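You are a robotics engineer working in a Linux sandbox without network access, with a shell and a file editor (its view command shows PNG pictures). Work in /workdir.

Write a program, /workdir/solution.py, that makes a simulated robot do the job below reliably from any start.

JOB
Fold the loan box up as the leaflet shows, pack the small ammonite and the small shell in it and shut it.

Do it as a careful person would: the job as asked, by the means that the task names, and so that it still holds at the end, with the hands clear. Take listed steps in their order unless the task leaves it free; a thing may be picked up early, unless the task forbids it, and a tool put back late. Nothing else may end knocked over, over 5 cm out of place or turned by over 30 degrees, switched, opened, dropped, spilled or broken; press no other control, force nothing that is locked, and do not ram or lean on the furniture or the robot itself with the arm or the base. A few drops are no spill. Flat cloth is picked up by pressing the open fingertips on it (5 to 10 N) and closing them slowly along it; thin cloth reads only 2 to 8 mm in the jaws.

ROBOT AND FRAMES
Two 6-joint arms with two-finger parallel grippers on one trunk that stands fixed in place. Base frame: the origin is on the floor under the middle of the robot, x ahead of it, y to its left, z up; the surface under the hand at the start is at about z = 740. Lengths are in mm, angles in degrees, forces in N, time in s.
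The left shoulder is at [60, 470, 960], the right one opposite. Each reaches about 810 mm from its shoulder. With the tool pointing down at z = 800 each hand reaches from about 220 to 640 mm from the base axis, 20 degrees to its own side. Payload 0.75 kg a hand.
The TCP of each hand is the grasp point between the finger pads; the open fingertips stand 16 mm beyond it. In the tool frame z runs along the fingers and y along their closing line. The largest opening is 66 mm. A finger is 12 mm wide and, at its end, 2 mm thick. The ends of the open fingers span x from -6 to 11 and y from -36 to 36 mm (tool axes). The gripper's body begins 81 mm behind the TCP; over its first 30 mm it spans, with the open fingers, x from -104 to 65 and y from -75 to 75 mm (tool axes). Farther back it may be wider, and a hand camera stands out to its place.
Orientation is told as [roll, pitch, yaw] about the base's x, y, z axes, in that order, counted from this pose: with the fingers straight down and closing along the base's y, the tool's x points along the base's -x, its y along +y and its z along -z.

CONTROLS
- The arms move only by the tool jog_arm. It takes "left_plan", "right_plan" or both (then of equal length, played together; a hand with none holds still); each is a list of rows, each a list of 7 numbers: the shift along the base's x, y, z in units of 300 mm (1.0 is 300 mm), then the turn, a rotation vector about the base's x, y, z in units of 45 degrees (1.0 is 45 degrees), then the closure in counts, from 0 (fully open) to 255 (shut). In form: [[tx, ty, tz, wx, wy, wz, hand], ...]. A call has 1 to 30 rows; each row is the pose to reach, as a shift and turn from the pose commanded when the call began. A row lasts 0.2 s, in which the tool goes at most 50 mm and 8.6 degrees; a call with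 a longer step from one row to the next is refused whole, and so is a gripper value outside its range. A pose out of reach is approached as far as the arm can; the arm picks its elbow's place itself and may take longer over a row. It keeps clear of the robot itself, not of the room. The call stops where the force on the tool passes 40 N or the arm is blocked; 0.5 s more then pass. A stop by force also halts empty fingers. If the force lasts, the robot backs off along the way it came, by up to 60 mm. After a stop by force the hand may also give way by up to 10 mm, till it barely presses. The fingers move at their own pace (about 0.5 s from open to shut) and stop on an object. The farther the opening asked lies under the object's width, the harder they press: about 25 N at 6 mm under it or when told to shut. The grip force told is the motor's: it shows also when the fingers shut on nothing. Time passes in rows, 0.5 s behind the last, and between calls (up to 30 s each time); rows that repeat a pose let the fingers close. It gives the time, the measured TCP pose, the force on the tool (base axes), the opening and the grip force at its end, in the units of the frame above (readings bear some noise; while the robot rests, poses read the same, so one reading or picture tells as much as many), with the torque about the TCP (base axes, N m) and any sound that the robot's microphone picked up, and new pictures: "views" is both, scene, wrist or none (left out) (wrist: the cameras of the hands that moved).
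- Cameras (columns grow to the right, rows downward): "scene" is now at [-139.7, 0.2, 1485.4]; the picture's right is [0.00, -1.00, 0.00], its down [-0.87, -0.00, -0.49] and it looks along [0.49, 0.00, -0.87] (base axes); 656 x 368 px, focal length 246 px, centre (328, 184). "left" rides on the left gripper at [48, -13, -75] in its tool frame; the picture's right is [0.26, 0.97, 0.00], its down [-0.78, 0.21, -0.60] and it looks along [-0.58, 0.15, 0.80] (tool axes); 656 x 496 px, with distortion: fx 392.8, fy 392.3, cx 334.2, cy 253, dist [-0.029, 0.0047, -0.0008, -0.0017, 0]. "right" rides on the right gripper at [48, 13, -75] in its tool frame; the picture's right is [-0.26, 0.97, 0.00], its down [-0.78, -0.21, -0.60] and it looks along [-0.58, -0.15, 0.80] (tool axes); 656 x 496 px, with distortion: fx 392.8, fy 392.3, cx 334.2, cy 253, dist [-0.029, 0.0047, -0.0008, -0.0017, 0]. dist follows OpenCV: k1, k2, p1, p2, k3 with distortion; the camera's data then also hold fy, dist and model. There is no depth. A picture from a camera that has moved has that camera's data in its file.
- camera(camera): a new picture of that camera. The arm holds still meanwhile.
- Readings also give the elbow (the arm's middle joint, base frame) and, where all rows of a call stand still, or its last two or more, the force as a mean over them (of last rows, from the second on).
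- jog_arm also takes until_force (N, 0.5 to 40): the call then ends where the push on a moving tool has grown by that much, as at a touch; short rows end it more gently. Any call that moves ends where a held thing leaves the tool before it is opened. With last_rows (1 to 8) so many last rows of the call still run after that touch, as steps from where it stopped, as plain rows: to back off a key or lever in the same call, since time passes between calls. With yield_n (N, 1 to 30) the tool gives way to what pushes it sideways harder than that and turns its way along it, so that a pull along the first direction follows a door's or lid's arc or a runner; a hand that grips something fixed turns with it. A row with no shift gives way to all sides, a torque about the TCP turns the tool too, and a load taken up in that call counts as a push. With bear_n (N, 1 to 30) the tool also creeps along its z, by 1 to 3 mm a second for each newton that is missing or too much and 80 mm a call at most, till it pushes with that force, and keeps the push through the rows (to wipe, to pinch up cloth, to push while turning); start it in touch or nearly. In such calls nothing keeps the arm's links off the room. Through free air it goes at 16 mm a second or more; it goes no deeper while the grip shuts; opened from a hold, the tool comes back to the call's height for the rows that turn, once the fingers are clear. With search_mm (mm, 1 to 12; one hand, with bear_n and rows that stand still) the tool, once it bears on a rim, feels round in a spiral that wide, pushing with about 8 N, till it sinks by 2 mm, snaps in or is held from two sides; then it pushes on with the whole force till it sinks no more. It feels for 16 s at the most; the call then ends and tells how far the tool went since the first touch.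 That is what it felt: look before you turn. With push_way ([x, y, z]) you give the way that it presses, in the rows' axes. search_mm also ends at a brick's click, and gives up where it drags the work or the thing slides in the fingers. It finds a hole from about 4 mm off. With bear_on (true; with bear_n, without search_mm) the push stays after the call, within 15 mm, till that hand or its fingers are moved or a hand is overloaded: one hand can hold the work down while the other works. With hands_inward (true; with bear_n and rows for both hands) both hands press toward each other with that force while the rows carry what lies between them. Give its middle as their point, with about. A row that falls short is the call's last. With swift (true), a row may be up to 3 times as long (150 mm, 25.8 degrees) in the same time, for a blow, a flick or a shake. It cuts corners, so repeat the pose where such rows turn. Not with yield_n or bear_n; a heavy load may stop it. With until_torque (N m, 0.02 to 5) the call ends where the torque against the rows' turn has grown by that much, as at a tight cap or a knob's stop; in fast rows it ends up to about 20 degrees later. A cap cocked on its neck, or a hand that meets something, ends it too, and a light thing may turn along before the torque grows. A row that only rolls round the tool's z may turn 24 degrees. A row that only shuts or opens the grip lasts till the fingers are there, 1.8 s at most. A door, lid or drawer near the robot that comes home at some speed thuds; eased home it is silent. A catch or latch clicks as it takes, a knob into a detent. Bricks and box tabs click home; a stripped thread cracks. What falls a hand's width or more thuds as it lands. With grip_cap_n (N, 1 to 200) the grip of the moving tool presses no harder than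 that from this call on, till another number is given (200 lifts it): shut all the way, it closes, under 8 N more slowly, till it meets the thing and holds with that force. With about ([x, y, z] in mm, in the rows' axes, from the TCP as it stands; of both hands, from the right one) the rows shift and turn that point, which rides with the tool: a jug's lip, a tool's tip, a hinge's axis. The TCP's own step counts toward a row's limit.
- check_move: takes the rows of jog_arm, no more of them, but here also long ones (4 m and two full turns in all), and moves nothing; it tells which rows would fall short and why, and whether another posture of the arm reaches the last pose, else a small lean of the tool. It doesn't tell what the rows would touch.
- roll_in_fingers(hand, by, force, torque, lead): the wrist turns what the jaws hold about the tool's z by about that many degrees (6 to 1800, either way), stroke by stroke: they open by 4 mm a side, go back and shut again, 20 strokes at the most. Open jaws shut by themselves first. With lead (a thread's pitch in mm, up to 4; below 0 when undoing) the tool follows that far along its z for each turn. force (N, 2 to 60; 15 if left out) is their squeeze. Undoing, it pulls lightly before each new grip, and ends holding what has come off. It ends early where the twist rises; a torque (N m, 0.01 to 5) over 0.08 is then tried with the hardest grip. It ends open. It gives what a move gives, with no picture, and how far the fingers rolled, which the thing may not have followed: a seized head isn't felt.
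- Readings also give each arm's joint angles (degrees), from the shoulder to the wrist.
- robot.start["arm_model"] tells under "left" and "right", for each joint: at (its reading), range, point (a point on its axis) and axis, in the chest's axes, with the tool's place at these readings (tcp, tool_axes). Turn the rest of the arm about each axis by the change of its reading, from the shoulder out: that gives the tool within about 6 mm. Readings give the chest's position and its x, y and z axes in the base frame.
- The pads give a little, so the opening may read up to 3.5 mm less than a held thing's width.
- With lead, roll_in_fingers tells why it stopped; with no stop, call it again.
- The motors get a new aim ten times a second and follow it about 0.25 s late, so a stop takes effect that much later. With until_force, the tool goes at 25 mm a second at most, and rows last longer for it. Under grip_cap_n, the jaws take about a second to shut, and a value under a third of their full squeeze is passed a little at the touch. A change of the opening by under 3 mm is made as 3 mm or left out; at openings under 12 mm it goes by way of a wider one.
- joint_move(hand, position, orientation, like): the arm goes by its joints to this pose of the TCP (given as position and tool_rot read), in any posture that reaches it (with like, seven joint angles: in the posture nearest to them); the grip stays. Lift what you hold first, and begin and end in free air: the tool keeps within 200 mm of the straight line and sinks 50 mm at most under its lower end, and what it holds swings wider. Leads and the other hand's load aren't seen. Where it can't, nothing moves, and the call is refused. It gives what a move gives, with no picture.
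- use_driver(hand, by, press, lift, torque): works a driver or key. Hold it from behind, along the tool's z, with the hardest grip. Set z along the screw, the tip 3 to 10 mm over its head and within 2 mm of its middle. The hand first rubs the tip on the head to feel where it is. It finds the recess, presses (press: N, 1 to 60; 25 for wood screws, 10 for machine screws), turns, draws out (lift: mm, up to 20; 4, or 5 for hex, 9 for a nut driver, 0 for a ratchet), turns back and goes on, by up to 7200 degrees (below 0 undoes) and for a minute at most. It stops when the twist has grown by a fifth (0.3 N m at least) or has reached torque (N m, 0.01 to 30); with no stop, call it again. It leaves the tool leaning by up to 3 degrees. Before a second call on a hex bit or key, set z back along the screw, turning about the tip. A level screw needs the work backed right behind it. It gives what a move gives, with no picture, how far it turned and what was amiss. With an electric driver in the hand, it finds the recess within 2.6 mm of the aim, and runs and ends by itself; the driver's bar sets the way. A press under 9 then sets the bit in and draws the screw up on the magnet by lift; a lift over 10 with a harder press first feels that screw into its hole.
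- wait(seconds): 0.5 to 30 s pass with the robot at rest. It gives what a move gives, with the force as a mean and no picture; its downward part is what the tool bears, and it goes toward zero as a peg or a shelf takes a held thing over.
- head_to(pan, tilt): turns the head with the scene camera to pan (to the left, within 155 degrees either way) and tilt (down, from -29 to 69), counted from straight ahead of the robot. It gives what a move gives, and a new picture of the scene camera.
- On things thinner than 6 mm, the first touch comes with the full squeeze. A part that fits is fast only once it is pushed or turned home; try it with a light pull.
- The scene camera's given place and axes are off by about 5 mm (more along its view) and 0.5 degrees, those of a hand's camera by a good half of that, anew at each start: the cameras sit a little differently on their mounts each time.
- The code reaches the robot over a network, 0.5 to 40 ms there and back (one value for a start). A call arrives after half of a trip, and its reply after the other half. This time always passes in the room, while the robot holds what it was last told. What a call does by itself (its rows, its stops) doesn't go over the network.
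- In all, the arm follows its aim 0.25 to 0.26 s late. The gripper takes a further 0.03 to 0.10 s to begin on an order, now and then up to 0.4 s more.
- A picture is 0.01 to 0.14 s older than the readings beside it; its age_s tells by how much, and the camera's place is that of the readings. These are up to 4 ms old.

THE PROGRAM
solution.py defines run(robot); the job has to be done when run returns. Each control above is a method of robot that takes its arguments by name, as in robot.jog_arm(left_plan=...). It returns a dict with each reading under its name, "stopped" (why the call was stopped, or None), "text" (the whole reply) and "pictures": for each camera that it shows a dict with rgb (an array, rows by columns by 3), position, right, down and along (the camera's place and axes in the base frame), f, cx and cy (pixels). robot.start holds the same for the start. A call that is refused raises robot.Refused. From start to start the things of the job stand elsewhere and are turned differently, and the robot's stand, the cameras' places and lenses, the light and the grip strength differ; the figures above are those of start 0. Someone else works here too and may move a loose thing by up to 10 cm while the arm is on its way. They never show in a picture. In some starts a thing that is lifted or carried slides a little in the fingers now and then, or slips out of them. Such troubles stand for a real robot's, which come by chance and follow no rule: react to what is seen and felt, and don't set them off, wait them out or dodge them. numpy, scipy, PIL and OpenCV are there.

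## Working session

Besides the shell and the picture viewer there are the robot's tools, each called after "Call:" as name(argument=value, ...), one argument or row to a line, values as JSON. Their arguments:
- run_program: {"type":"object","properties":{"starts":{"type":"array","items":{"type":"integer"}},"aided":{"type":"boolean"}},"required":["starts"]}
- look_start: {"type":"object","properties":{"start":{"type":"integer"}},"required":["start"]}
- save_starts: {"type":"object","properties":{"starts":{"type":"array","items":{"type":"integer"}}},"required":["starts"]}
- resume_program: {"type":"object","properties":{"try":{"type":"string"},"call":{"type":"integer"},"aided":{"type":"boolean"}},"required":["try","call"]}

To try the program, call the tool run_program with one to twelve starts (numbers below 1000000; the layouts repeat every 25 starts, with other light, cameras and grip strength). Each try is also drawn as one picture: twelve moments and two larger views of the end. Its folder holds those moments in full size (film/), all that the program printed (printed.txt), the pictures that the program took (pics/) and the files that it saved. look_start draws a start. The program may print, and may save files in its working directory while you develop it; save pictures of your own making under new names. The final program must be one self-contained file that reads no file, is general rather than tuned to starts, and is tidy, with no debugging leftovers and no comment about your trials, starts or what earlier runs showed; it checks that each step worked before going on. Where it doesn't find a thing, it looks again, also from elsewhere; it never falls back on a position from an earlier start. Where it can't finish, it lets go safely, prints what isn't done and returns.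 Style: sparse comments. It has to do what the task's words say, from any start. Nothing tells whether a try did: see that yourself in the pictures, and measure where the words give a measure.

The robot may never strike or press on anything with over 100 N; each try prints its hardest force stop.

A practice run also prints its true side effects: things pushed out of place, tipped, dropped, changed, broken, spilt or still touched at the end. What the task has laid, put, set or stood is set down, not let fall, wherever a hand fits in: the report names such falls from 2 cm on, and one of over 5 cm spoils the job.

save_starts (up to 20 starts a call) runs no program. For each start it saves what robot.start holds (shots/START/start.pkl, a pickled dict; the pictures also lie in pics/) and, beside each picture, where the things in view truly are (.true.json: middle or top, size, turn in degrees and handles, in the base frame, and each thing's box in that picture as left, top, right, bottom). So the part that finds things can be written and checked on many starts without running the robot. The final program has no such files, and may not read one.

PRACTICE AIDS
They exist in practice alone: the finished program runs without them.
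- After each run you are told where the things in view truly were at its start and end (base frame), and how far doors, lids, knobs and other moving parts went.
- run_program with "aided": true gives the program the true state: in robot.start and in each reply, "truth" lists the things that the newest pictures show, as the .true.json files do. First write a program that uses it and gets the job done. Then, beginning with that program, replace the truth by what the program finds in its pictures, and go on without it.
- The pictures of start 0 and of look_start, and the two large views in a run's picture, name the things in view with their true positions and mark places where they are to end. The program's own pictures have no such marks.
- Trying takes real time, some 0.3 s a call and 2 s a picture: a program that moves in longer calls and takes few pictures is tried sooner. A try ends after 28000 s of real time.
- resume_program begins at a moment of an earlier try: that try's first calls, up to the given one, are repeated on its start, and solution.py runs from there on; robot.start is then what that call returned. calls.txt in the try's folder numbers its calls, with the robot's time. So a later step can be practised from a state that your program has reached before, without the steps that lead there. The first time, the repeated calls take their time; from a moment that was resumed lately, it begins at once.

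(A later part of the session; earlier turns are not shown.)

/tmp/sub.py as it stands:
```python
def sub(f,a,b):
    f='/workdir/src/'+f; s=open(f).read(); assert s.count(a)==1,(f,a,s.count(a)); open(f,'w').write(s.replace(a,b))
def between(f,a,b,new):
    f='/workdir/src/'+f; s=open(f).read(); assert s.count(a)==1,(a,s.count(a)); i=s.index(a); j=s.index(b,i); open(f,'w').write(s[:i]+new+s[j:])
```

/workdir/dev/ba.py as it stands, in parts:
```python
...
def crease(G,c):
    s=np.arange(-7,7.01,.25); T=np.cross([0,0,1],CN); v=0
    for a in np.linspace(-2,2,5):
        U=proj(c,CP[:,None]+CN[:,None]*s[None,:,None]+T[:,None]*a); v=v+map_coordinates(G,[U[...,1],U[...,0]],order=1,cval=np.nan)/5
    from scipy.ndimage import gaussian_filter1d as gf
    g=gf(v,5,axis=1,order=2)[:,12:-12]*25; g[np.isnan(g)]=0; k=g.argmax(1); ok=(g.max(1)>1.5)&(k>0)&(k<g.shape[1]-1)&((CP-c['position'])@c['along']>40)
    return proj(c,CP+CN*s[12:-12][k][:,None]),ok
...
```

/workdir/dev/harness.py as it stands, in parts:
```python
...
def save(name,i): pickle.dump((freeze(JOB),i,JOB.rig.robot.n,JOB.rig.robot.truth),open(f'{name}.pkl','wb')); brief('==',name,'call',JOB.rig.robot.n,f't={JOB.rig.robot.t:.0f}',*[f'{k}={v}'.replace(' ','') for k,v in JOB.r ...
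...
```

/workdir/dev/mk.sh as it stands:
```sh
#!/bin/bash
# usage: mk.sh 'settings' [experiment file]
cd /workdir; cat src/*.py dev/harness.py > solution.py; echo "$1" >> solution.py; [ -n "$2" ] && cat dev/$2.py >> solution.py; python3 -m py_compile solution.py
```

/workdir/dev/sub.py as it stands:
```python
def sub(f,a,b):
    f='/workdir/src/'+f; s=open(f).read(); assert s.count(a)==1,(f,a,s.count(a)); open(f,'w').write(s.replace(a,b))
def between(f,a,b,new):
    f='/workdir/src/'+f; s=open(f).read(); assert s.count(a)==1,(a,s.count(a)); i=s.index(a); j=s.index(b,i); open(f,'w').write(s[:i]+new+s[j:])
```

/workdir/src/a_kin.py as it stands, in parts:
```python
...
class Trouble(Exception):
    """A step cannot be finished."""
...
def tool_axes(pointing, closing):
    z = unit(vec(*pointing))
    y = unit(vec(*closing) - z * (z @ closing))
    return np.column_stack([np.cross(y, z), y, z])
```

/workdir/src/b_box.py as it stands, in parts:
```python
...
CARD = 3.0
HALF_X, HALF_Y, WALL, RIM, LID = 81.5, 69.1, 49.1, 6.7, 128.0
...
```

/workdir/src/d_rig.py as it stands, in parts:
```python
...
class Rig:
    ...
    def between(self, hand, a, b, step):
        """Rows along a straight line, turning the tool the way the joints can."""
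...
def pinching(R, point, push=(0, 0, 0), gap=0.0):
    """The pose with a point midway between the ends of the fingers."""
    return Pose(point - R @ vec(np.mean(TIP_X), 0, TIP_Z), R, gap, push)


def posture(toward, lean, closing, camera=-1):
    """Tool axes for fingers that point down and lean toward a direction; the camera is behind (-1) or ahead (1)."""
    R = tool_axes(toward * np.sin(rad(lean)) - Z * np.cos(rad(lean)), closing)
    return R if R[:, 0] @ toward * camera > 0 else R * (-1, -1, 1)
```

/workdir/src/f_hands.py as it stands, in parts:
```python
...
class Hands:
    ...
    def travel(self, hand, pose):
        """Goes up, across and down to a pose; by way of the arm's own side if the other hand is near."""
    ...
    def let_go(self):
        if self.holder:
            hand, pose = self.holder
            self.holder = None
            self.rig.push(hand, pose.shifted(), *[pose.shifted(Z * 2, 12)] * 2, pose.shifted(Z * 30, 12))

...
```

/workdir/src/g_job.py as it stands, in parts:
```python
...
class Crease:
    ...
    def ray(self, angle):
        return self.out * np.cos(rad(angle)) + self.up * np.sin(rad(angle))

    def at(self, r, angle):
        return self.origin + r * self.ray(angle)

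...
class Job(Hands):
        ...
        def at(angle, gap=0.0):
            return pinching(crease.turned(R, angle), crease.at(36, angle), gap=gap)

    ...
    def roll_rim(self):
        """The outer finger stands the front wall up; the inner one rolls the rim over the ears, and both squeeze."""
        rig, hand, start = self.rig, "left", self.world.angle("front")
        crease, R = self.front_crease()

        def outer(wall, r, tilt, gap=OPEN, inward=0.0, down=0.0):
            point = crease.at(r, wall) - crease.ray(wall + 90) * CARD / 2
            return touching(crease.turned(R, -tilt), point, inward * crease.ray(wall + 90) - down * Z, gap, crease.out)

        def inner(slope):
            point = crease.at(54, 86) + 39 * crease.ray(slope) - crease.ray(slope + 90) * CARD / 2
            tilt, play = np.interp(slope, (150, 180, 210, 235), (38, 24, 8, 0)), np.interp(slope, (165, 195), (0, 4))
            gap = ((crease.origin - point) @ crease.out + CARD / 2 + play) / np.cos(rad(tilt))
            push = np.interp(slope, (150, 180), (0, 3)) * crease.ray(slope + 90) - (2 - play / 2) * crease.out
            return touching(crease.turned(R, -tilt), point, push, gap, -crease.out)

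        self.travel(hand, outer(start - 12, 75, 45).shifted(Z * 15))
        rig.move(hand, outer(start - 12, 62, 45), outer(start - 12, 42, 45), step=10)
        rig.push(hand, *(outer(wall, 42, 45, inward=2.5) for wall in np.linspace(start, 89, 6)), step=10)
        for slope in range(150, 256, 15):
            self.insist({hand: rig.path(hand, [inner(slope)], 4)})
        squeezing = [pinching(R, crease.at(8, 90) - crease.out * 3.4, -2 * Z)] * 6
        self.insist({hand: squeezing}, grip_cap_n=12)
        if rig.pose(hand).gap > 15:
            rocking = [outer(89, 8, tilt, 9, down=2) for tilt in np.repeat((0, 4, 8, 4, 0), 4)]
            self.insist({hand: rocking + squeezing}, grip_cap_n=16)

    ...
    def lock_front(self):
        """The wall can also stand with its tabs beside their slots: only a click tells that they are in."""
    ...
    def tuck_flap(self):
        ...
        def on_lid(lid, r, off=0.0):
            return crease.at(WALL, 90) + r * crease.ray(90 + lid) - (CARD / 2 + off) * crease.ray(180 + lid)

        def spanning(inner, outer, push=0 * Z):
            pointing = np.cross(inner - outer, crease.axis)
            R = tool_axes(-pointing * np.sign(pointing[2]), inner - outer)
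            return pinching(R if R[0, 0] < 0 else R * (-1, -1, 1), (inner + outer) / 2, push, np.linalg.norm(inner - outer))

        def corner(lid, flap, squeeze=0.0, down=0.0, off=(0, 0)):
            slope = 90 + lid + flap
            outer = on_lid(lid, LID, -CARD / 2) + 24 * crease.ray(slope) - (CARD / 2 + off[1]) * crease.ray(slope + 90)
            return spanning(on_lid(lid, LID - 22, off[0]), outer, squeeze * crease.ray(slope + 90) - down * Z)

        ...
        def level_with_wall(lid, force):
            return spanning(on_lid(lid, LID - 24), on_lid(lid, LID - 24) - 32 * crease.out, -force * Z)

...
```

Call:
resume_program(
  try="062_start66",
  call=297,
  aided=true,
)

```text
start 66: the program ran to its end; ended at 824 s after 125 calls; force stops 5, the hardest at 44 N; side effects: none; picture: runs/064_start66/film.png
truly, at the start (base frame, mm): loan box middle [240.0, -86.0, 741.0], turned -176.0 degrees; small ammonite middle [463.0, 155.0, 751.0], turned 53.0 degrees; loan box inside top [240.0, -87.0, 743.0], turned -176.0 degrees; small shell middle [336.0, 112.0, 751.0], turned -106.0 degrees; loan box left side middle [346.0, -78.0, 741.0], turned to -0.0 degrees (shut 90.0, open 0.0); loan box left back ear middle [352.0, -171.0, 741.0], turned to 0.0 degrees (shut 90.0, open 0.0); loan box left front ear middle [339.0, 16.0, 741.0], turned to -0.0 degrees (shut 90.0, open 0.0); loan box back wall middle [246.0, -179.0, 741.0], turned to -0.0 degrees (shut 90.0, open 0.0); loan box inner wall middle [229.0, 63.0, 741.0], turned to 0.0 degrees (shut 90.0, open 0.0); loan box front wall middle [233.0, 8.0, 741.0], turned to -0.0 degrees (shut 90.0, open 0.0); loan box wall top middle [231.0, 36.0, 741.0], turned to -0.0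 degrees (shut 90.0, open 0.0); loan box left lid wing middle [348.0, -264.0, 741.0], turned to 0.0 degrees (shut 90.0, open 0.0); loan box lid middle [252.0, -267.0, 741.0], turned to -0.0 degrees (shut 90.0, open 0.0); box leaflet middle [669.0, -169.0, 873.0], turned -93.0 degrees; loan box lid flap middle [258.0, -351.0, 741.0], turned to 0.0 degrees (shut 90.0, open 0.0)
truly, at the end (base frame, mm): loan box middle [371.0, -17.0, 742.0], turned 175.0 degrees; small ammonite middle [305.0, 268.0, 751.0], turned 54.0 degrees; loan box inside top [370.0, -18.0, 743.0], turned 175.0 degrees; small shell middle [406.0, 268.0, 751.0], turned -106.0 degrees; loan box back wall middle [362.0, -110.0, 742.0], turned to -0.0 degrees (shut 90.0, open 0.0); loan box right back ear middle [306.0, -80.0, 770.0], turned to 82.1 degrees (shut 90.0, open 0.0); loan box left back ear middle [423.0, -90.0, 771.0], turned to 85.1 degrees (shut 90.0, open 0.0); loan box lid middle [353.0, -198.0, 742.0], turned to -0.0 degrees (shut 90.0, open 0.0); loan box right side middle [286.0, -8.0, 766.0], turned to 81.0 degrees (shut 90.0, open 0.0); loan box left side middle [457.0, -25.0, 766.0], turned to 78.4 degrees (shut 90.0, open 0.0); loan box right lid wing middle [258.0, -192.0, 742.0], turned to 0.0 degrees (shut 90.0, open 0.0); loan box left lid wing middle [448.0, -210.0, 742.0], turned to 0.1 degrees (shut 90.0, open 0.0); loan box inner wall middle [379.0, 72.0, 808.0], turned to 60.7 degrees (shut 90.0, open 0.0); loan box right front ear middle [321.0, 56.0, 770.0], turned to 87.2 degrees (shut 90.0, open 0.0); loan box left front ear middle [435.0, 46.0, 771.0], turned to 85.4 degrees (shut 90.0, open 0.0); loan box front wall middle [379.0, 67.0, 761.0], turned to 53.8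 degrees (shut 90.0, open 0.0)
truly, parts that move: loan box left side turns from 90 (shut) to 0 (open) degrees: -0 at the start, -0 to 82.3 on the way, 78.4 at the end; loan box left back ear turns from 90 (shut) to 0 (open) degrees: 0 at the start, 0 to 86.2 on the way, 85.1 at the end; loan box left front ear turns from 90 (shut) to 0 (open) degrees: -0 at the start, -0 to 111.4 on the way, 85.4 at the end; loan box back wall turns from 90 (shut) to 0 (open) degrees: -0 at the start, -0 to 0.2 on the way, -0 at the end; loan box inner wall turns from 90 (shut) to 0 (open) degrees: 0 at the start, 0 to 109.3 on the way, 60.7 at the end; loan box front wall turns from 90 (shut) to 0 (open) degrees: -0 at the start, -0.1 to 94 on the way, 53.8 at the end; loan box wall top turns from 90 (shut) to 0 (open) degrees: -0 at the start, -0 to 14.1 on the way, 6.8 at the end; loan box left lid wing turns from 90 (shut) to 0 (open) degrees: 0 at the start, 0 to 0.1 on the way, 0.1 at the end
== end call 422 t=824
```

```bash
cd /workdir && sed 's/ r tip\[ \?-\?[0-9]\.[0-9 ] [345][0-9].*//' runs/064_start66/log.txt | cut -c1-200
```

```text
 see304 l 30 ok 233 231 1 box[6.6 7.6] 0.4 FBE=91~2(86)
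  305 travel   l tip[ -46.3 -144.9  103.3] e[-1.2 -1.2  0.4] F[-1.   0.5  1.5] g43.7/44 G0
  306 bend_rim   l tip[ -45.2 -111.6   40.8] e[-0.3 -0.5 -0.2] F[ 2.7 -1.   0.7] g43.7/44 G0
  307 bend_rim   l tip[ -46.  -111.3   40.9] e[-1.  -0.2 -0. ] F[ 2.6 -2.4  1.5] g1.9/0 G33
  308 bend_rim front=0 top=12 inner=99  l tip[ -46.2 -123.7    4.1] e[-1.4 -1.  -1.8] F[ 1.5 -7.  11.1] g1.9/0 G32
  309 bend_rim top=10 inner=101 
  310 bend_rim front=25 top=8 inner=63  l tip[ -46.1 -119.2   27.2] e[-1.1 -2.3 -3.6] F[-3.1  2.6  0.2] g1.9/0 G33
  311 bend_rim front=21 inner=58  l tip[ -45.9 -118.    28.1] e[-1.  -1.2 -2.7] F[-4.1  3.4 -0.8] g29.8/30 G0
  312 bend_rim   l tip[ -46.  -109.8  104.2] e[-1.1 -0.8 -1.2] F[-0.9 -0.1 -1.9] g29.8/30 G0
 see314 l 30 ok 246 263 0 box[6.5 7.4] 0.4 front=20~1(21) top=9~4(7) inner=56~4(58) FBE=92~2(86)
  316 roll_rim FFE=94 
  317 roll_rim front=86 NFE=89 FFE=88 
  318 insist top=6  l tip[-46.7 -57.1  61.1] e[-1.6 -2.  -1.6] F[-0.5 -1.9 -2.8] g39.7/39 G1
  319 insist front=91 inner=61 NFE=95 FFE=94  l tip[-46.3 -52.4  58.7] e[-1.3  0.5  3.8] F[ 3.6 -3.9  4.9] g39.4/41 G0
  320 insist top=8 inner=66 NFE=101  l tip[-46.8 -49.6  56.7] e[-1.7  3.3  9.8] F[ 5.  -7.2 14.5] g42.2/42 G0
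  321 insist inner=74 FS=77 FFE=96  l tip[-46.6 -48.8  54. ] e[-1.4  5.5 14.4] F[ 5.9 -4.6 15. ] g41.9/41 G0
  322 insist inner=84 NFE=99  l tip[-46.7 -49.9  51.1] e[-1.4  6.1 18. ] F[ 7.4 -5.7 18.9] g38.4/37 G7
  323 insist inner=93 NFE=96 FS=80 FFE=94  l tip[-46.8 -52.3  49. ] e[-1.6  6.8 22.5] F[ 8.5 -7.4 22.6] g33.5/30 G9
  324 insist inner=100 NFE=94  l tip[-47.1 -56.2  48. ] e[-1.7  6.8 27.3] F[10.6 -8.6 25.8] g25.7/23 G9
  325 insist inner=109 NFE=91 FS=82 FFE=91  l tip[-47.4 -60.8  48. ] e[-2.   6.8 31.5] F[ 8.3 -4.5 21. ] g16.4/13 G11
   [326] stopped in row 3 (left hand): the force on the tool passed its limit at 43 N (the readings are from after the stop); the commanded pose is now the mea
  326 insist front=88 top=13 inner=97 NFE=89 FFE=89 box=(367,-16,176)  l tip[-48.  -58.   48.4] e[-2.5  7.2 40.5] F[-1.9  1.5  5.2] g26.0/0 G2
  327 withdraw front=52 top=7 inner=61 NFE=87 FS=80 FFE=86 
  328 withdraw NS=81 FS=78 box=(365,-16,176) 
 see330 l 30 ok 269 267 2 box[6.6 7.1] 0.7 front=49~0(52) top=43~17(7) inner=70~15(61) FBE=92~2(86)
 see339 l 30 ok 208 231 1 box[7.4 6.2] 0.6 top=43~3(7) inner=70~3(61) FBE=93~2(86)
  342 roll_rim front=90 NFE=91 FFE=91 
  343 insist front=88 NFE=89 FFE=89  l tip[-47.2 -56.5  60.9] e[-2.1 -1.4 -1.9] F[-0.2 -2.4 -2.6] g39.1/39 G1
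  344 insist front=91 NFE=91 FFE=91  l tip[-46.9 -52.4  59.6] e[-1.8  0.5  4.6] F[ 2.9 -4.9  4.5] g41.9/41 G0
  345 insist front=93 inner=65 NFE=105 FFE=101  l tip[-47.1 -49.4  57.5] e[-2.   3.5 10.7] F[ 4.8 -5.5 14.6] g41.5/42 G0
  346 insist top=9 inner=72 NFE=108 FFE=103  l tip[-47.2 -48.2  54.2] e[-1.9  6.1 14.6] F[ 6.  -3.8 16.5] g41.5/41 G0
  347 insist inner=80  l tip[-47.5 -49.   51.6] e[-2.2  7.  18.5] F[ 7.4 -6.5 19.5] g38.4/37 G5
  348 insist top=6 inner=86  l tip[-47.5 -49.2  50.9] e[-2.1  9.6 24.4] F[ 8.1 -6.2 20.8] g37.2/30 G30
  349 insist inner=89 NFE=105 FS=80  l tip[-47.6 -50.   50.4] e[-2.1 12.5 29.7] F[ 8.2 -6.1 23.5] g36.0/23 G26
  350 insist top=4 inner=93 FFE=101  l tip[-47.8 -52.4  50.5] e[-2.1 14.8 34.1] F[ 3.2  0.7 19.6] g31.9/13 G33
   [351] stopped in row 4 (left hand): the force on the tool passed its limit at 40 N (the readings are from after the stop); the commanded pose is now the mea
  351 insist front=90 top=14 inner=87 NFE=93 FFE=92  l tip[-49.2 -52.4  49. ] e[-3.5 12.4 41.1] F[-1.1  1.2  1.4] g37.2/0 G0
  352 withdraw front=53 top=6 inner=61 NFE=87 FFE=86 
  353 withdraw NBE=85 
 see355 l 30 ok 258 257 1 box[6.8 6.5] 0.4 front=51~0(53) top=41~19(6) inner=70~15(61) FBE=92~2(86)
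 see362 l 30 ok 206 230 1 box[7.2 6.1] 0.4 top=41~3(6) inner=70~3(61) FBE=93~2(86)
  365 roll_rim front=90 NFE=90 FS=78 FFE=90 
  366 insist   l tip[-45.2 -55.8  61. ] e[-0.2 -0.6 -1.7] F[-0.5 -1.3 -1.7] g39.7/39 G1
  367 insist front=93 NFE=104 FFE=102  l tip[-45.2 -51.7  59.2] e[-0.3  1.3  4.2] F[ 4.  -5.9  5.6] g39.4/41 G1
  368 insist inner=64 NS=79 NFE=109 FFE=105  l tip[-45.5 -48.8  57.3] e[-0.5  4.1 10.5] F[ 6.7 -6.4 13.6] g42.2/42 G0
  369 insist top=8 inner=71 NFE=111 FFE=107  l tip[-45.5 -47.4  54.6] e[-0.4  6.9 15. ] F[ 8.4 -6.7 18.3] g42.2/41 G0
  370 insist top=10 inner=78 NFE=115 FFE=110  l tip[-45.6 -48.2  51.3] e[-0.4  7.9 18.2] F[ 6.6 -5.2 19.7] g38.4/37 G8
  371 insist top=8 inner=82 box=(367,-16,176)  l tip[-45.7 -48.6  51.4] e[-0.4 10.1 24.9] F[10.3 -8.3 22.3] g37.2/30 G32
  372 insist FS=80  l tip[-46.  -48.3  52. ] e[-0.6 14.3 31.2] F[10.8 -6.5 25. ] g36.6/23 G29
  373 insist top=13 inner=79  l tip[-51.2 -57.   54.2] e[-5.6 10.3 37.8] F[ 5.5 -1.4 22.5] g16.7/13 G13
   [374] stopped in row 3 (left hand): the force on the tool passed its limit at 44 N (the readings are from after the stop); the commanded pose is now the mea
  374 insist NS=81 NFE=112  l tip[-54.4 -57.7  54.7] e[-8.7  7.3 46.9] F[-2.5  1.3  2.5] g25.4/0 G3
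  375 withdraw front=54 top=7 inner=61 NFE=87 FFE=86 
  376 withdraw NS=79 box=(369,-16,175) 
 see378 l 30 ok 260 256 1 box[6.3 6.7] 0.5 front=52~0(54) top=41~19(7) inner=70~15(61) NBE=87~3(84) FBE=92~2(86)
 see384 l 30 ok 199 224 0 box[6.7 6.5] 0.5 top=41~3(7) inner=70~3(61) NBE=87~3(84) FBE=92~2(86)
  387 roll_rim front=89 NFE=89 FFE=89 
  388 insist FS=78  l tip[-46.2 -56.9  60.9] e[-1.2 -1.7 -1.8] F[-0.5 -1.3 -3. ] g39.4/39 G1
  389 insist front=91 NFE=91 FFE=91  l tip[-45.9 -53.2  58.9] e[-0.9 -0.3  4. ] F[ 3.7 -4.3  3.5] g39.1/41 G0
  390 insist inner=66 NFE=99 FFE=99  l tip[-46.4 -50.   56.8] e[-1.2  2.9 10. ] F[ 5.1 -4.8 11.6] g41.9/42 G0
  391 insist top=9 inner=74  l tip[-46.2 -48.9  53.8] e[-1.   5.5 14.2] F[ 5.3 -2.9 15.6] g41.9/41 G0
  392 insist top=11 inner=79 NFE=102 FFE=102  l tip[-46.5 -49.8  51.2] e[-1.2  6.2 18.1] F[ 6.5 -4.9 17.1] g38.4/37 G0
  393 insist top=5 inner=89 FS=80 FFE=100  l tip[-46.5 -50.5  50.7] e[-1.2  8.4 24.3] F[ 9.7 -5.  19.6] g36.3/30 G20
  394 insist inner=92 NFE=100  l tip[-46.7 -51.4  50.3] e[-1.2 11.2 29.6] F[ 8.5 -4.5 22.1] g34.7/23 G28
  395 insist top=3 inner=98 NS=81 FFE=98  l tip[-46.8 -55.6  49.9] e[-1.3 11.7 33.4] F[ 3.1  2.5 18.4] g27.0/13 G32
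   [396] stopped in row 3 (left hand): the force on the tool passed its limit at 40 N (the readings are from after the stop); the commanded pose is now the mea
  396 insist top=14 inner=91 NFE=92 FFE=90  l tip[-48.4 -55.7  48.3] e[-2.9  9.4 40.4] F[-0.3  1.7  0.8] g32.9/0 G0
  397 withdraw front=54 top=7 inner=61 NFE=87 FFE=86 
  398 withdraw FS=78 
 see400 l 30 ok 256 252 1 box[6.2 6.6] 0.4 front=52~0(54) top=41~19(7) inner=70~15(61) NBE=88~3(84) FBE=92~2(86)
 see406 l 30 ok 204 228 0 box[6.3 6.3] 0.3 top=41~3(7) inner=70~3(61) NBE=88~3(84) FBE=93~2(86)
  409 roll_rim front=91 NFE=91 FFE=91 
  410 insist front=88 NFE=89 FFE=89  l tip[-46.8 -56.5  60.6] e[-1.8 -1.4 -2.1] F[-1.5 -2.1 -2.3] g38.8/39 G1
  411 insist front=91 NFE=92 FFE=91  l tip[-46.6 -51.9  59.6] e[-1.5  1.1  4.7] F[ 3.6 -4.7  5.1] g41.9/41 G0
  412 insist inner=65 NFE=104 FFE=101  l tip[-46.6 -49.3  57.1] e[-1.5  3.7 10.3] F[ 4.9 -5.6 12.7] g41.5/42 G0
  413 insist top=9 inner=73  l tip[-46.9 -48.7  54.1] e[-1.6  5.7 14.5] F[ 4.7 -3.3 15.5] g41.2/41 G0
  414 insist top=12 inner=78  l tip[-47.1 -49.5  51.5] e[-1.8  6.6 18.4] F[ 8.2 -6.9 18.4] g38.1/37 G0
  415 insist top=8 inner=86  l tip[-47.1 -49.6  50.6] e[-1.7  9.3 24.1] F[ 7.4 -6.6 22.1] g36.6/30 G19
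  416 insist top=5 inner=92 NFE=102 FS=80  l tip[-47.2 -50.8  49.9] e[-1.7 11.9 29.1] F[ 9.2 -5.8 22.4] g34.7/23 G33
  417 insist inner=96 FFE=99  l tip[-47.3 -53.5  49.8] e[-1.7 13.7 33.4] F[ 4.7  0.6 19.3] g30.1/13 G26
   [418] stopped in row 4 (left hand): the force on the tool passed its limit at 40 N (the readings are from after the stop); the commanded pose is now the mea
  418 insist top=14 inner=89 NS=83 NFE=98 FS=82  l tip[-48.9 -54.3  48.2] e[-3.3 10.8 40.3] F[-0.3  1.2  2.6] g35.3/0 G0
  419 withdraw front=54 top=7 inner=61 NFE=87 FS=80 FFE=86 
  420 withdraw NS=81 NBE=82 FS=78 box=(371,-17,175) 
 see422 l 30 ok 258 253 1 box[5.9 7.2] 0.2 front=52~0(54) top=41~19(7) inner=70~15(61) NBE=88~3(82) FBE=92~2(85)
FAILED Trouble('the tabs of the front wall do not catch')
== end call 422 t=824
```

```bash
cd /workdir && python3 - <<'E'
exec(open('/workdir/dev/sub.py').read())
between('g_job.py','        def inner(slope):','        self.travel(hand, outer(start - 12, 75','''        def inner(slope):
            point = crease.at(54, 94) + 39 * crease.ray(slope) - crease.ray(slope + 90) * CARD / 2
            height, play = np.interp(slope, (150, 200, 255), (33, 30, 16)), np.interp(slope, (165, 195), (0, 4))
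            push = np.interp(slope, (150, 180), (0, 3)) * crease.ray(slope + 90) - (2.5 - 0.6 * play) * crease.out
            return spanning(point, crease.at(height, 90) + (CARD / 2 + play) * crease.out, crease.axis, push)

''')
sub('g_job.py','*(outer(wall, 42, 45, inward=2.5) for wall in np.linspace(start, 89, 6))','*(outer(wall, r, 45, inward=2.5) for wall, r in np.linspace((start, 42), (89, 33), 6))')
between('g_job.py','        def spanning(inner','        def corner(','')
sub('g_job.py','spanning(on_lid(lid, LID - 22, off[0]), outer, squeeze','spanning(on_lid(lid, LID - 22, off[0]), outer, crease.axis, squeeze')
sub('g_job.py','- 32 * crease.out, -force * Z)','- 32 * crease.out, crease.axis, -force * Z)')
sub('d_rig.py','''def posture(toward''','''def spanning(a, b, across, push):
    """The pose, square to a line across, with one fingertip at each of two points."""
    pointing = np.cross(a - b, across)
    R = tool_axes(-pointing * np.sign(pointing[2]), a - b)
    return pinching(R if R[0, 0] < 0 else R * (-1, -1, 1), (a + b) / 2, push, np.linalg.norm(a - b))


def posture(toward''')
E
cat > dev/e65.py <<'E'
def retries(count, failure):
    yield from range(2 if 'tabs' in failure else count)
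    raise Trouble(failure)
def experiment(J):
    J.let_go(); J.lock_front(); save('s7',7)
E
cat > dev/f2.sh <<'E'
sed 's/ r tip\[ *-\?[0-9]\.[0-9 ] \+[345][0-9].*//; s/  */ /g' /workdir/runs/$1/log.txt | grep -v "bend_rim l\|travel\|seat_tabs [r<]" | cut -c1-190
E
chmod +x dev/f2.sh; dev/mk.sh "$(cat dev/T); FROM='0[56][279]_start*/s6'" e65
```

```text
(no output)
```

Call:
resume_program(
  try="062_start66",
  call=297,
  aided=true,
)

```text
start 66: the program ran to its end; ended at 816 s after 117 calls; force stops 0; side effects: none; picture: runs/065_start66/film.png
truly, at the start (base frame, mm): loan box middle [240.0, -86.0, 741.0], turned -176.0 degrees; small ammonite middle [463.0, 155.0, 751.0], turned 53.0 degrees; loan box inside top [240.0, -87.0, 743.0], turned -176.0 degrees; small shell middle [336.0, 112.0, 751.0], turned -106.0 degrees; loan box left side middle [346.0, -78.0, 741.0], turned to -0.0 degrees (shut 90.0, open 0.0); loan box left back ear middle [352.0, -171.0, 741.0], turned to 0.0 degrees (shut 90.0, open 0.0); loan box left front ear middle [339.0, 16.0, 741.0], turned to -0.0 degrees (shut 90.0, open 0.0); loan box back wall middle [246.0, -179.0, 741.0], turned to -0.0 degrees (shut 90.0, open 0.0); loan box inner wall middle [229.0, 63.0, 741.0], turned to 0.0 degrees (shut 90.0, open 0.0); loan box front wall middle [233.0, 8.0, 741.0], turned to -0.0 degrees (shut 90.0, open 0.0); loan box wall top middle [231.0, 36.0, 741.0], turned to -0.0 degrees (shut 90.0, open 0.0); loan box left lid wing middle [348.0, -264.0, 741.0], turned to 0.0 degrees (shut 90.0, open 0.0); loan box lid middle [252.0, -267.0, 741.0], turned to -0.0 degrees (shut 90.0, open 0.0); box leaflet middle [669.0, -169.0, 873.0], turned -93.0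 degrees; loan box lid flap middle [258.0, -351.0, 741.0], turned to 0.0 degrees (shut 90.0, open 0.0)
truly, at the end (base frame, mm): loan box middle [340.0, -43.0, 742.0], turned 162.0 degrees; small ammonite middle [305.0, 268.0, 751.0], turned 54.0 degrees; loan box inside top [340.0, -45.0, 743.0], turned 162.0 degrees; small shell middle [406.0, 268.0, 751.0], turned -106.0 degrees; loan box right back ear middle [257.0, -87.0, 775.0], turned to 86.4 degrees (shut 90.0, open 0.0); loan box back wall middle [311.0, -132.0, 742.0], turned to -0.0 degrees (shut 90.0, open 0.0); loan box left back ear middle [383.0, -129.0, 775.0], turned to 85.4 degrees (shut 90.0, open 0.0); loan box right side middle [254.0, -15.0, 764.0], turned to 66.6 degrees (shut 90.0, open 0.0); loan box lid middle [284.0, -217.0, 742.0], turned to 0.0 degrees (shut 90.0, open 0.0); loan box inner wall middle [374.0, 58.0, 807.0], turned to 41.2 degrees (shut 90.0, open 0.0); loan box left side middle [428.0, -72.0, 764.0], turned to 65.2 degrees (shut 90.0, open 0.0); loan box right lid wing middle [192.0, -190.0, 742.0], turned to 0.4 degrees (shut 90.0, open 0.0); loan box right front ear middle [301.0, 46.0, 775.0], turned to 76.5 degrees (shut 90.0, open 0.0); loan box wall top middle [373.0, 55.0, 781.0], turned to -0.3 degrees (shut 90.0, open 0.0); loan box front wall middle [367.0, 38.0, 760.0], turned to 48.5 degrees (shut 90.0, open 0.0); loan box left front ear middle [427.0, 6.0, 775.0], turned to 73.1 degrees (shut 90.0, open 0.0)
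truly, parts that move: loan box left side turns from 90 (shut) to 0 (open) degrees: -0 at the start, -0 to 84.6 on the way, 65.2 at the end; loan box left back ear turns from 90 (shut) to 0 (open) degrees: 0 at the start, 0 to 86.2 on the way, 85.4 at the end; loan box left front ear turns from 90 (shut) to 0 (open) degrees: -0 at the start, -0 to 97.9 on the way, 73.1 at the end; loan box back wall turns from 90 (shut) to 0 (open) degrees: -0 at the start, -0.2 to 1.1 on the way, -0 at the end; loan box inner wall turns from 90 (shut) to 0 (open) degrees: 0 at the start, 0 to 107.6 on the way, 41.2 at the end; loan box front wall turns from 90 (shut) to 0 (open) degrees: -0 at the start, -0.1 to 85.7 on the way, 48.5 at the end; loan box wall top turns from 90 (shut) to 0 (open) degrees: -0 at the start, -6.1 to 11.7 on the way, -0.3 at the end; loan box left lid wing turns from 90 (shut) to 0 (open) degrees: 0 at the start, 0 to 0.2 on the way, 0.2 at the end
== end call 414 t=816
```

```bash
cd /workdir && dev/f2.sh 065_start66
```

```text
 see305 l 30 ok 251 252 1 box[6.2 7.4] 0.4 inner=15~2(12) FBE=92~2(86)
 310 bend_rim front=0 top=12 inner=99 l tip[ -44.6 -124.5 3.4] e[ 0.2 -1.8 -2.5] F[ 3.1 -5.8 10.2] g1.9/0 G33
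 311 bend_rim top=10 
 312 bend_rim front=26 top=8 inner=62 l tip[ -44.7 -118.7 27.8] e[ 0.2 -1.7 -3. ] F[-1.9 3. 0.2] g1.9/0 G33
 313 bend_rim front=21 inner=57 l tip[ -45.4 -117.8 29.6] e[-0.3 -0.9 -1.1] F[-3.2 3.1 -0.8] g29.8/30 G0
 see316 l 30 ok 245 259 0 box[6.4 7.1] 0.5 front=20~1(21) top=10~4(7) inner=55~4(57) FBE=92~2(86)
 318 roll_rim FFE=97 
 319 roll_rim front=85 NFE=89 FFE=88 
 320 insist front=70 top=4 inner=80 NFE=87 FFE=85 box=(367,-17,176) l tip[-50.2 -60.8 52.4] e[-5.1 -9.3 -1.4] F[ 2.6 -8.6 4.1] g58.0/57 G10
 321 insist top=6 inner=88 l tip[-51.1 -57.9 48.2] e[-6. -8.7 -0.6] F[ 5.5 -10.7 5.2] g55.2/54 G10
 322 insist front=80 FFE=98 l tip[-50.8 -50.8 45.6] e[-5.6 -1.5 2.3] F[ 1.3 -3.9 6.1] g54.2/52 G16
 [323] stopped in row 6 (left hand): the held thing left the tool; the commanded pose is now the measured one
 323 insist front=73 top=10 inner=101 FS=84 FFE=93 l tip[-51. -55.7 40. ] e[-5.9 -4.8 2.2] F[-0.9 -0.1 -0.6] g49.6/50 G6
 324 insist top=3 inner=108 l tip[-51.6 -56.1 37.9] e[-6.4 -5.1 0.2] F[ 2.8 -4.5 10.7] g48.0/50 G26
 325 insist front=64 top=5 inner=61 FS=80 FFE=86 l tip[-48.5 -63.2 23. ] e[ -3.6 -10.2 -8.5] F[ 3.1 -5.1 0.7] g45.9/45 G0
 326 insist front=66 l tip[-49.8 -66.9 18. ] e[ -4.9 -10.9 -7.5] F[ 4.1 -4.8 0. ] g38.4/38 G1
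 327 insist l tip[-50.9 -71.8 13.9] e[ -5.9 -12. -6.4] F[ 5. -4.8 1.2] g29.8/30 G1
 328 insist front=69 inner=49 l tip[-51.5 -75.5 11.1] e[ -6.5 -11. -5.2] F[-1.6 2.7 0.4] g18.9/21 G2
 329 insist front=76 inner=37 l tip[-51.1 -72.2 9.3] e[-6. -6.4 1.3] F[ 3.5 -6.5 7.3] g13.3/0 G10
 330 let_go 
 331 seat_tabs FS=78 box=(363,-9,169) r tip[ 54.9 -59.7 70.4] e[-7.1 4.7 8.3] F[ 5. 15.6 7.9] g0.0/0 G26
 332 seat_tabs box=(363,-6,167) r tip[ 53.5 -64.3 70. ] e[-8.4 0.4 7.9] F[ 3. 13.8 13.5] g0.0/0 G26
 336 seat_tabs inner=35 r tip[ 58.8 -62.7 50.3] e[-3.2 1.8 -1.8] F[ 1.4 10.3 10.5] g0.0/0 G26
 337 insist box=(361,-5,166) l tip[-55. -74.5 10.1] e[-9.8 -8.7 2.1] F[ 3.1 -8.5 5.4] g17.1/0 G14 r tip[ 59.9 -61.8 46.4] e[-2.2 2.6 -5.7] F[ 0.3 8.1 10.5] g0.0/0 G25
 338 insist l tip[-55.1 -74.6 10.2] e[-9.9 -8.8 2.2] F[ 2.7 -8.2 4.4] g17.1/0 G14 r tip[ 61.3 -60.5 43.1] e[-0.8 3.8 -9. ] F[ 0.1 10.6 11.3] g0.0/0 G26
 339 insist l tip[-55.1 -74.6 10.2] e[-9.9 -8.8 2.2] F[ 2.5 -7.7 6.6] g17.1/0 G15 r tip[ 61.6 -60.4 42.7] e[-0.6 3.9 -9.4] F[-0.3 8.2 10.9] g0.0/0 G26
 340 insist inner=33 NS=76 l tip[-55.1 -73.6 10.8] e[-10. -7.8 2.8] F[ 1. -5.8 6.3] g16.4/0 G15 r tip[ 67.7 -55.8 28.3] e[ 5.2 8.3 -23.7] F[-1.6 4.2 5.8] g0.0/0 G26
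 341 insist front=78 inner=31 NS=50 FS=76 box=(362,-7,167) l tip[-54.7 -72.4 11.6] e[-9.5 -6.7 3.7] F[-1. -1.9 10. ] g14.6/0 G14 r tip[ 81. -52.5 10.6] e[ 18.1 11.2 -41.4] F[-0.5 -1.3 0.8] g
 342 insist l tip[-54.7 -72.4 11.6] e[-9.5 -6.7 3.7] F[-0.4 -2. 9.9] g14.6/12 G14 r tip[ 81. -52.4 10.5] e[ 18.1 11.3 -41.5] F[-0.3 -0.8 1.6] g0.0/0 G26
 343 insist NS=57 l tip[-54.7 -72.4 11.7] e[-9.5 -6.7 3.8] F[-1.4 -3.1 10.5] g14.6/12 G14 r tip[ 75.9 -53.3 15.2] e[ 13.4 10.5 -36.9] F[-0.5 0.1 -1.4] g0.0/0 G26
 344 insist l tip[-54.7 -72.4 11.7] e[-9.5 -6.7 3.8] F[-1.1 -2.7 9.8] g14.6/0 G14 r tip[ 75.7 -54.1 15.2] e[ 13.2 9.7 -36.9] F[-0.5 -1.2 -1.4] g0.0/0 G26
 345 insist l tip[-54.7 -72.4 11.7] e[-9.5 -6.7 3.8] F[-0.8 -2.2 10.1] g14.6/0 G14 r tip[ 75.7 -54.1 15.2] e[ 13.2 9.7 -36.9] F[-0.9 -0.2 -1.1] g0.0/0 G25
 346 insist l tip[-54.7 -72.3 11.7] e[-9.5 -6.6 3.8] F[-0.7 -2.6 9. ] g14.6/0 G14 r tip[ 77.3 -53.2 14.9] e[ 14.7 10.5 -37.2] F[0.6 1.7 0.3] g0.0/0 G25
 347 insist NS=48 l tip[-54.7 -72.3 11.7] e[-9.5 -6.6 3.8] F[-0.6 -2.7 10.2] g14.3/0 G16 r tip[ 81.8 -51.7 9.2] e[ 18.9 11.9 -42.8] F[0.1 1. 1.3] g0.0/0 G26
 348 insist front=80 top=3 FS=73 box=(364,-11,171) l tip[-53.1 -71.8 12.9] e[-7.9 -6. 4.9] F[ 1.1 -1.8 -0.3] g11.5/12 G4 r tip[ 81.7 -51.3 8.6] e[ 18.7 12.3 -43.4] F[0. 1.9 0.9] g0.0/0 G26
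 349 insist NS=56 l tip[-53. -71.9 12.9] e[-7.8 -6.1 4.9] F[ 1.5 -2.3 0.2] g11.5/12 G4 r tip[ 76.3 -54.3 13. ] e[ 13.7 9.4 -39.1] F[-0.3 0.8 -0.7] g0.0/0 G26
 350 insist front=84 top=0 inner=25 box=(366,-9,173) l tip[-52.9 -72.6 13.3] e[-7.8 -6.7 5.3] F[ 0.4 -2. 6.1] g7.8/0 G16 r tip[ 77.2 -54.6 13.4] e[ 14.7 9.1 -38.7] F[-0.3 -0.5 -2.4] g0.0/0 G
 351 insist l tip[-52.9 -72.6 13.3] e[-7.8 -6.7 5.3] F[ 1. -1.4 6.2] g7.8/0 G16 r tip[ 77.2 -54.6 13.5] e[ 14.7 9.1 -38.6] F[ 0.5 -1.4 -1.3] g0.0/0 G25
 352 insist l tip[-52.9 -72.6 13.3] e[-7.8 -6.7 5.3] F[ 0.2 -2.9 3.7] g7.8/0 G16 r tip[ 77.4 -54.7 13.4] e[ 14.9 9. -38.7] F[-1.6 -1.2 3.3] g0.0/0 G26
 353 insist NS=54 FFE=88 l tip[-52.9 -72.5 13.4] e[-7.8 -6.6 5.4] F[ 1.9 -2.5 4.6] g7.8/0 G16 r tip[ 78.6 -54.1 12.6] e[ 15.8 9.7 -39.4] F[-1.3 1.4 5.1] g0.0/0 G25
 354 insist front=80 top=4 inner=29 NS=52 NFE=85 FFE=86 l tip[-52.2 -73.4 13.7] e[-7.2 -7.5 5.7] F[-0.1 -0.2 -0.4] g10.8/12 G4 r tip[ 79.9 -53.2 10.2] e[ 17. 10.5 -41.8] F[-0.8 0.2 3.2] g0.0
 355 insist front=74 inner=40 NFE=82 FFE=84 box=(362,-12,172) l tip[-51.6 -74.2 12.9] e[-6.6 -8.3 4.9] F[ 2.5 -3.9 0.4] g16.1/16 G1 r tip[ 80. -53. 9.] e[ 17.1 10.7 -43. ] F[-0.9 -2.7 0.1] g
 356 insist front=56 inner=42 NS=54 NFE=79 FFE=76 box=(356,-18,169) l tip[-51. -74.8 12.4] e[-6. -8.8 4.4] F[ 0.7 -1.3 -0.1] g30.4/30 G0 r tip[ 79.9 -52.8 9. ] e[ 17. 10.9 -43. ] F[-1.8 -1.6
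 357 seat_tabs NS=66 r tip[62.1 92.7 94.5] e[ 7.1 -2.5 -7.6] F[-0.8 -3.9 -0.8] g0.0/0 G26
 358 seat_tabs front=52 FFE=74 box=(359,-24,170) tilt=9 l tip[-44.6 -67.8 72. ] e[ 0.3 -2. -6. ] F[ 0.3 0.3 -1.6] g30.4/30 G0
 see360 l 30 ok 208 262 24 box[6.6 8.2] 0.7 front=45~1(46) top=28~13(5) inner=61~11(43) NS=82~1(67) NFE=86~3(79) FFE=86~3(74) FBE=91~2(86)
 see369 l 30 ok 224 236 28 box[6.5 7.9] 0.7 top=28~2(5) inner=62~3(43) NFE=86~3(79) FFE=86~3(74) FBE=91~2(86)
 372 roll_rim front=84 NFE=87 FFE=87 
 373 insist front=71 top=-6 inner=71 box=(360,-32,170) l tip[-49. -60.8 53.7] e[-4. -9.2 -0. ] F[ 5.4 -11.3 7.1] g57.7/57 G21
 374 insist front=69 top=-2 inner=78 FFE=85 l tip[-50.9 -58.3 49. ] e[-5.8 -9. 0.3] F[ 3. -8.1 4.3] g55.2/54 G10
 [375] stopped in row 6 (left hand): the held thing left the tool; the commanded pose is now the measured one
 375 insist front=65 inner=55 l tip[-46.2 -58.2 37. ] e[-1.3 -8.5 -6.2] F[ 1.7 -2. -0.3] g51.5/52 G1
 376 insist front=69 l tip[-46.7 -55.2 37.8] e[-1.7 -5.6 -5.5] F[-3.4 -0.9 -1.8] g51.5/52 G1
 377 insist front=61 l tip[-42.8 -59.1 25.6] e[ 2. -7.8 -12.1] F[ 3.8 -2.8 0.2] g51.1/50 G0
 378 insist front=63 l tip[-44.6 -63.2 20.4] e[ 0.2 -10.2 -11.1] F[ 3.3 -4.2 0.1] g45.6/45 G0
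 379 insist front=65 l tip[-46.1 -67.3 16.1] e[ -1.3 -11.3 -9.4] F[ 4.9 -4.1 0.5] g37.8/38 G1
 380 insist l tip[-47.6 -71.7 11.9] e[ -2.7 -11.8 -8.5] F[ 4.1 -4.4 1.7] g30.4/30 G1
 381 insist FFE=81 l tip[-48.7 -77.4 6.1] e[ -3.8 -12.8 -10.2] F[-3.9 2.6 -1.2] g20.8/21 G0
 382 insist front=72 top=0 inner=49 FS=71 FFE=83 l tip[-48.7 -72.9 7. ] e[-3.8 -7. -1. ] F[ 2.3 -5.4 7.4] g16.1/0 G10
 383 insist front=79 inner=33 FS=68 FFE=85 l tip[-49.6 -69.9 11.8] e[-4.4 -4.2 3.8] F[ 2.4 -4.9 9.9] g9.6/0 G15
 384 let_go box=(361,-34,170) 
 385 seat_tabs box=(358,-26,164) r tip[ 58.2 -60. 73.3] e[-3.9 4.3 11.2] F[ 2.3 15.1 6.6] g0.0/0 G26
 386 seat_tabs inner=31 box=(357,-22,161) r tip[ 55.6 -67.4 72.6] e[-6.2 -2.7 10.5] F[ 2.5 15.2 15.3] g0.0/0 G26
 390 seat_tabs box=(356,-20,160) r tip[ 58. -66.7 56.4] e[-3.9 -2.1 4.3] F[ 0.9 12.5 16.8] g0.0/0 G26
 391 insist inner=28 box=(355,-18,158) l tip[-53.5 -74. 12.9] e[-8.4 -8.2 4.9] F[ 6.9 -9.3 9.3] g13.0/0 G16 r tip[ 63.1 -62.9 40.6] e[ 0.9 1.4 -11.5] F[ 0.5 7.8 10.2] g0.0/0 G26
 392 insist l tip[-53.6 -74. 12.9] e[-8.5 -8.2 4.9] F[ 5.4 -11.3 9.3] g13.0/0 G16 r tip[ 63.2 -63.1 40.5] e[ 0.9 1.2 -11.6] F[-0.7 7.7 11.6] g0.0/0 G26
 393 insist l tip[-53.6 -74. 12.9] e[-8.5 -8.2 4.9] F[ 5.6 -11. 8.9] g13.0/0 G17 r tip[ 63.2 -63.3 40.4] e[ 0.9 1.1 -11.6] F[-0.5 8.3 11. ] g0.0/0 G26
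 394 insist front=85 top=-4 inner=23 NS=59 FS=66 FFE=87 box=(357,-22,161) l tip[-53.3 -69.7 14.5] e[-8.1 -4.1 6.6] F[-1.5 -3. 12.2] g8.7/0 G16 r tip[ 76.2 -60. 20.1] e[ 13.6 4.1 -31.9] F[-0.
 395 insist NS=47 l tip[-53.3 -69.7 14.5] e[-8.1 -4.1 6.6] F[-0.6 -2.4 11.5] g8.7/0 G14 r tip[ 79.3 -54.1 7.7] e[ 16.4 9.6 -44.3] F[-1.5 0.3 3. ] g0.0/0 G26
 396 insist front=81 top=-2 inner=30 FFE=85 box=(354,-25,162) l tip[-52.1 -69.3 14.6] e[-6.9 -3.7 6.6] F[ 2.7 -2.1 -0.2] g11.5/12 G3 r tip[ 79.9 -53.1 6.4] e[ 17. 10.5 -45.6] F[-0.2 1.4 1.5]
 397 insist NS=55 l tip[-52. -69.4 14.6] e[-6.8 -3.8 6.6] F[ 2.1 -1.9 0.5] g11.5/12 G3 r tip[ 74.5 -56.8 11.9] e[ 12.2 7. -40.2] F[-0.2 -1.6 -1.8] g0.0/0 G26
 398 insist front=86 inner=22 FFE=88 box=(357,-24,164) l tip[-52.9 -69.3 14.6] e[-7.6 -3.6 6.7] F[-2.1 0.8 2.7] g7.1/0 G17 r tip[ 74.1 -57.4 12.7] e[ 11.7 6.5 -39.4] F[-1. -1.3 -1.8] g0.0/0 
 399 insist l tip[-52.9 -69.3 14.6] e[-7.6 -3.6 6.7] F[-0.3 0.1 3.4] g7.1/0 G17 r tip[ 74.1 -57.4 12.7] e[ 11.7 6.5 -39.4] F[-1. -2.5 -1.1] g0.0/0 G25
 400 insist top=-4 l tip[-52.9 -69.3 14.6] e[-7.6 -3.6 6.7] F[ 0.1 -0.1 3. ] g7.1/0 G17 r tip[ 75.1 -57. 12.2] e[ 12.6 6.8 -39.9] F[-0.9 -2.6 -0.1] g0.0/0 G26
 401 insist NS=50 l tip[-52.9 -69.2 14.6] e[-7.6 -3.5 6.7] F[-0.1 0.7 2.5] g7.1/0 G17 r tip[ 78.5 -55. 10.1] e[ 15.8 8.7 -41.9] F[-1. 0.6 4.1] g0.0/0 G26
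 402 insist front=81 top=-1 inner=29 NS=47 NFE=85 FFE=85 box=(356,-26,164) l tip[-52.5 -69.2 13.8] e[-7.2 -3.5 5.9] F[-0.1 1.3 1.4] g10.5/12 G4 r tip[ 80.1 -54.4 7.4] e[ 17.3 9.2 -44.6] F[-0
 403 insist NS=55 l tip[-52.9 -69.1 13.8] e[-7.6 -3.5 5.9] F[-1.7 1.2 0.6] g10.2/12 G4 r tip[ 75.9 -58.5 14.6] e[ 13.6 5.5 -37.5] F[-1.3 -3.5 -1.6] g0.0/0 G26
 404 insist front=86 top=-4 inner=25 NFE=88 FFE=87 box=(359,-24,166) l tip[-52.6 -71.8 14.4] e[-7.4 -6. 6.4] F[ 3.2 -4. -0.1] g6.5/0 G25 r tip[ 76.9 -56.7 14.7] e[ 14.5 7.1 -37.4] F[-0.2 2. 
 405 insist l tip[-52.5 -71.9 14.4] e[-7.4 -6.1 6.4] F[ 4. -3.2 0.5] g6.5/0 G24 r tip[ 76.8 -56.6 14.7] e[ 14.5 7.2 -37.4] F[-0.6 0.2 -0. ] g0.0/0 G26
 406 insist l tip[-52.6 -72. 14.4] e[-7.4 -6.2 6.4] F[ 3.4 -3.2 -0.6] g6.5/0 G24 r tip[ 76.9 -56.4 14.6] e[ 14.4 7.4 -37.5] F[-1.9 -0.8 3.4] g0.0/0 G26
 407 insist l tip[-52.6 -72. 14.3] e[-7.4 -6.2 6.3] F[ 3.3 -4.4 0.3] g6.5/0 G24 r tip[ 77.6 -55.9 14.2] e[ 15. 7.9 -37.8] F[-1.6 3.5 8.6] g0.0/0 G26
 408 insist front=78 top=0 inner=31 NS=49 NFE=83 FFE=84 box=(358,-27,165) l tip[-52.4 -72.2 14.3] e[-7.2 -6.4 6.3] F[ 2.6 -2.7 -1.2] g11.5/12 G6 r tip[ 79.9 -53.8 9.3] e[ 17.1 9.8 -42.7] F[1
 409 insist front=73 inner=39 NFE=80 FFE=82 box=(355,-30,164) l tip[-52.2 -71.2 14.3] e[-7. -5.4 6.3] F[-1.5 2.4 0.2] g15.8/16 G1 r tip[ 80.2 -52.8 7.3] e[ 17.4 10.8 -44.7] F[-0.9 -1.9 2.3] 
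 410 insist front=57 NFE=78 FFE=77 box=(349,-34,162) l tip[-51.4 -72.3 14.4] e[-6.3 -6.4 6.4] F[ 2.8 -1.3 -0.1] g29.8/30 G0 r tip[ 80.6 -52.6 7. ] e[ 17.8 10.9 -45. ] F[-0.5 -1.4 0.5] g0.0/0
 411 seat_tabs NS=66 NFE=76 FFE=74 box=(347,-34,161) r tip[47.9 88. 93. ] e[ 8.9 -5.6 -9.1] F[-1. -2.7 -1.3] g0.0/0 G26
 412 seat_tabs front=52 inner=41 box=(340,-43,162) l tip[-42.2 -68.2 69.6] e[ 2.7 -2.3 -8.4] F[-0.9 0.7 -2.3] g29.8/30 G0
 see414 l 30 ok 167 170 44 box[8.9 8.5] 0.8 front=46~1(48) top=35~12(0) inner=66~10(41) NFE=86~3(76) FFE=86~3(73) FBE=90~2(85)
FAILED Trouble('the tabs of the front wall do not catch')
== end call 414 t=816
```

```bash
cd /workdir && python3 - <<'E'
exec(open('/workdir/dev/sub.py').read())
sub('g_job.py','crease.at(54, 94) + 39 * crease.ray(slope)','crease.at(54, 94) + np.interp(slope, (150, 255), (34, 42)) * crease.ray(slope)')
sub('g_job.py','(33, 30, 16)','(36, 30, 13)')
sub('g_job.py','np.interp(slope, (150, 180), (0, 3))','np.interp(slope, (150, 180, 240), (0, 2.5, 5))')
sub('g_job.py','*(outer(wall, r, 45, inward=2.5) for wall, r in np.linspace((start, 42), (89, 33), 6))','*(outer(*row, inward=3.5) for row in np.linspace((start, 42, 45), (89, 38, 59), 6))')
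E
sed -i 's/range(2 if/range(1 if/' dev/e65.py; dev/mk.sh "$(cat dev/T); FROM='0[56][279]_start*/s6'" e65
```

```text
(no output)
```

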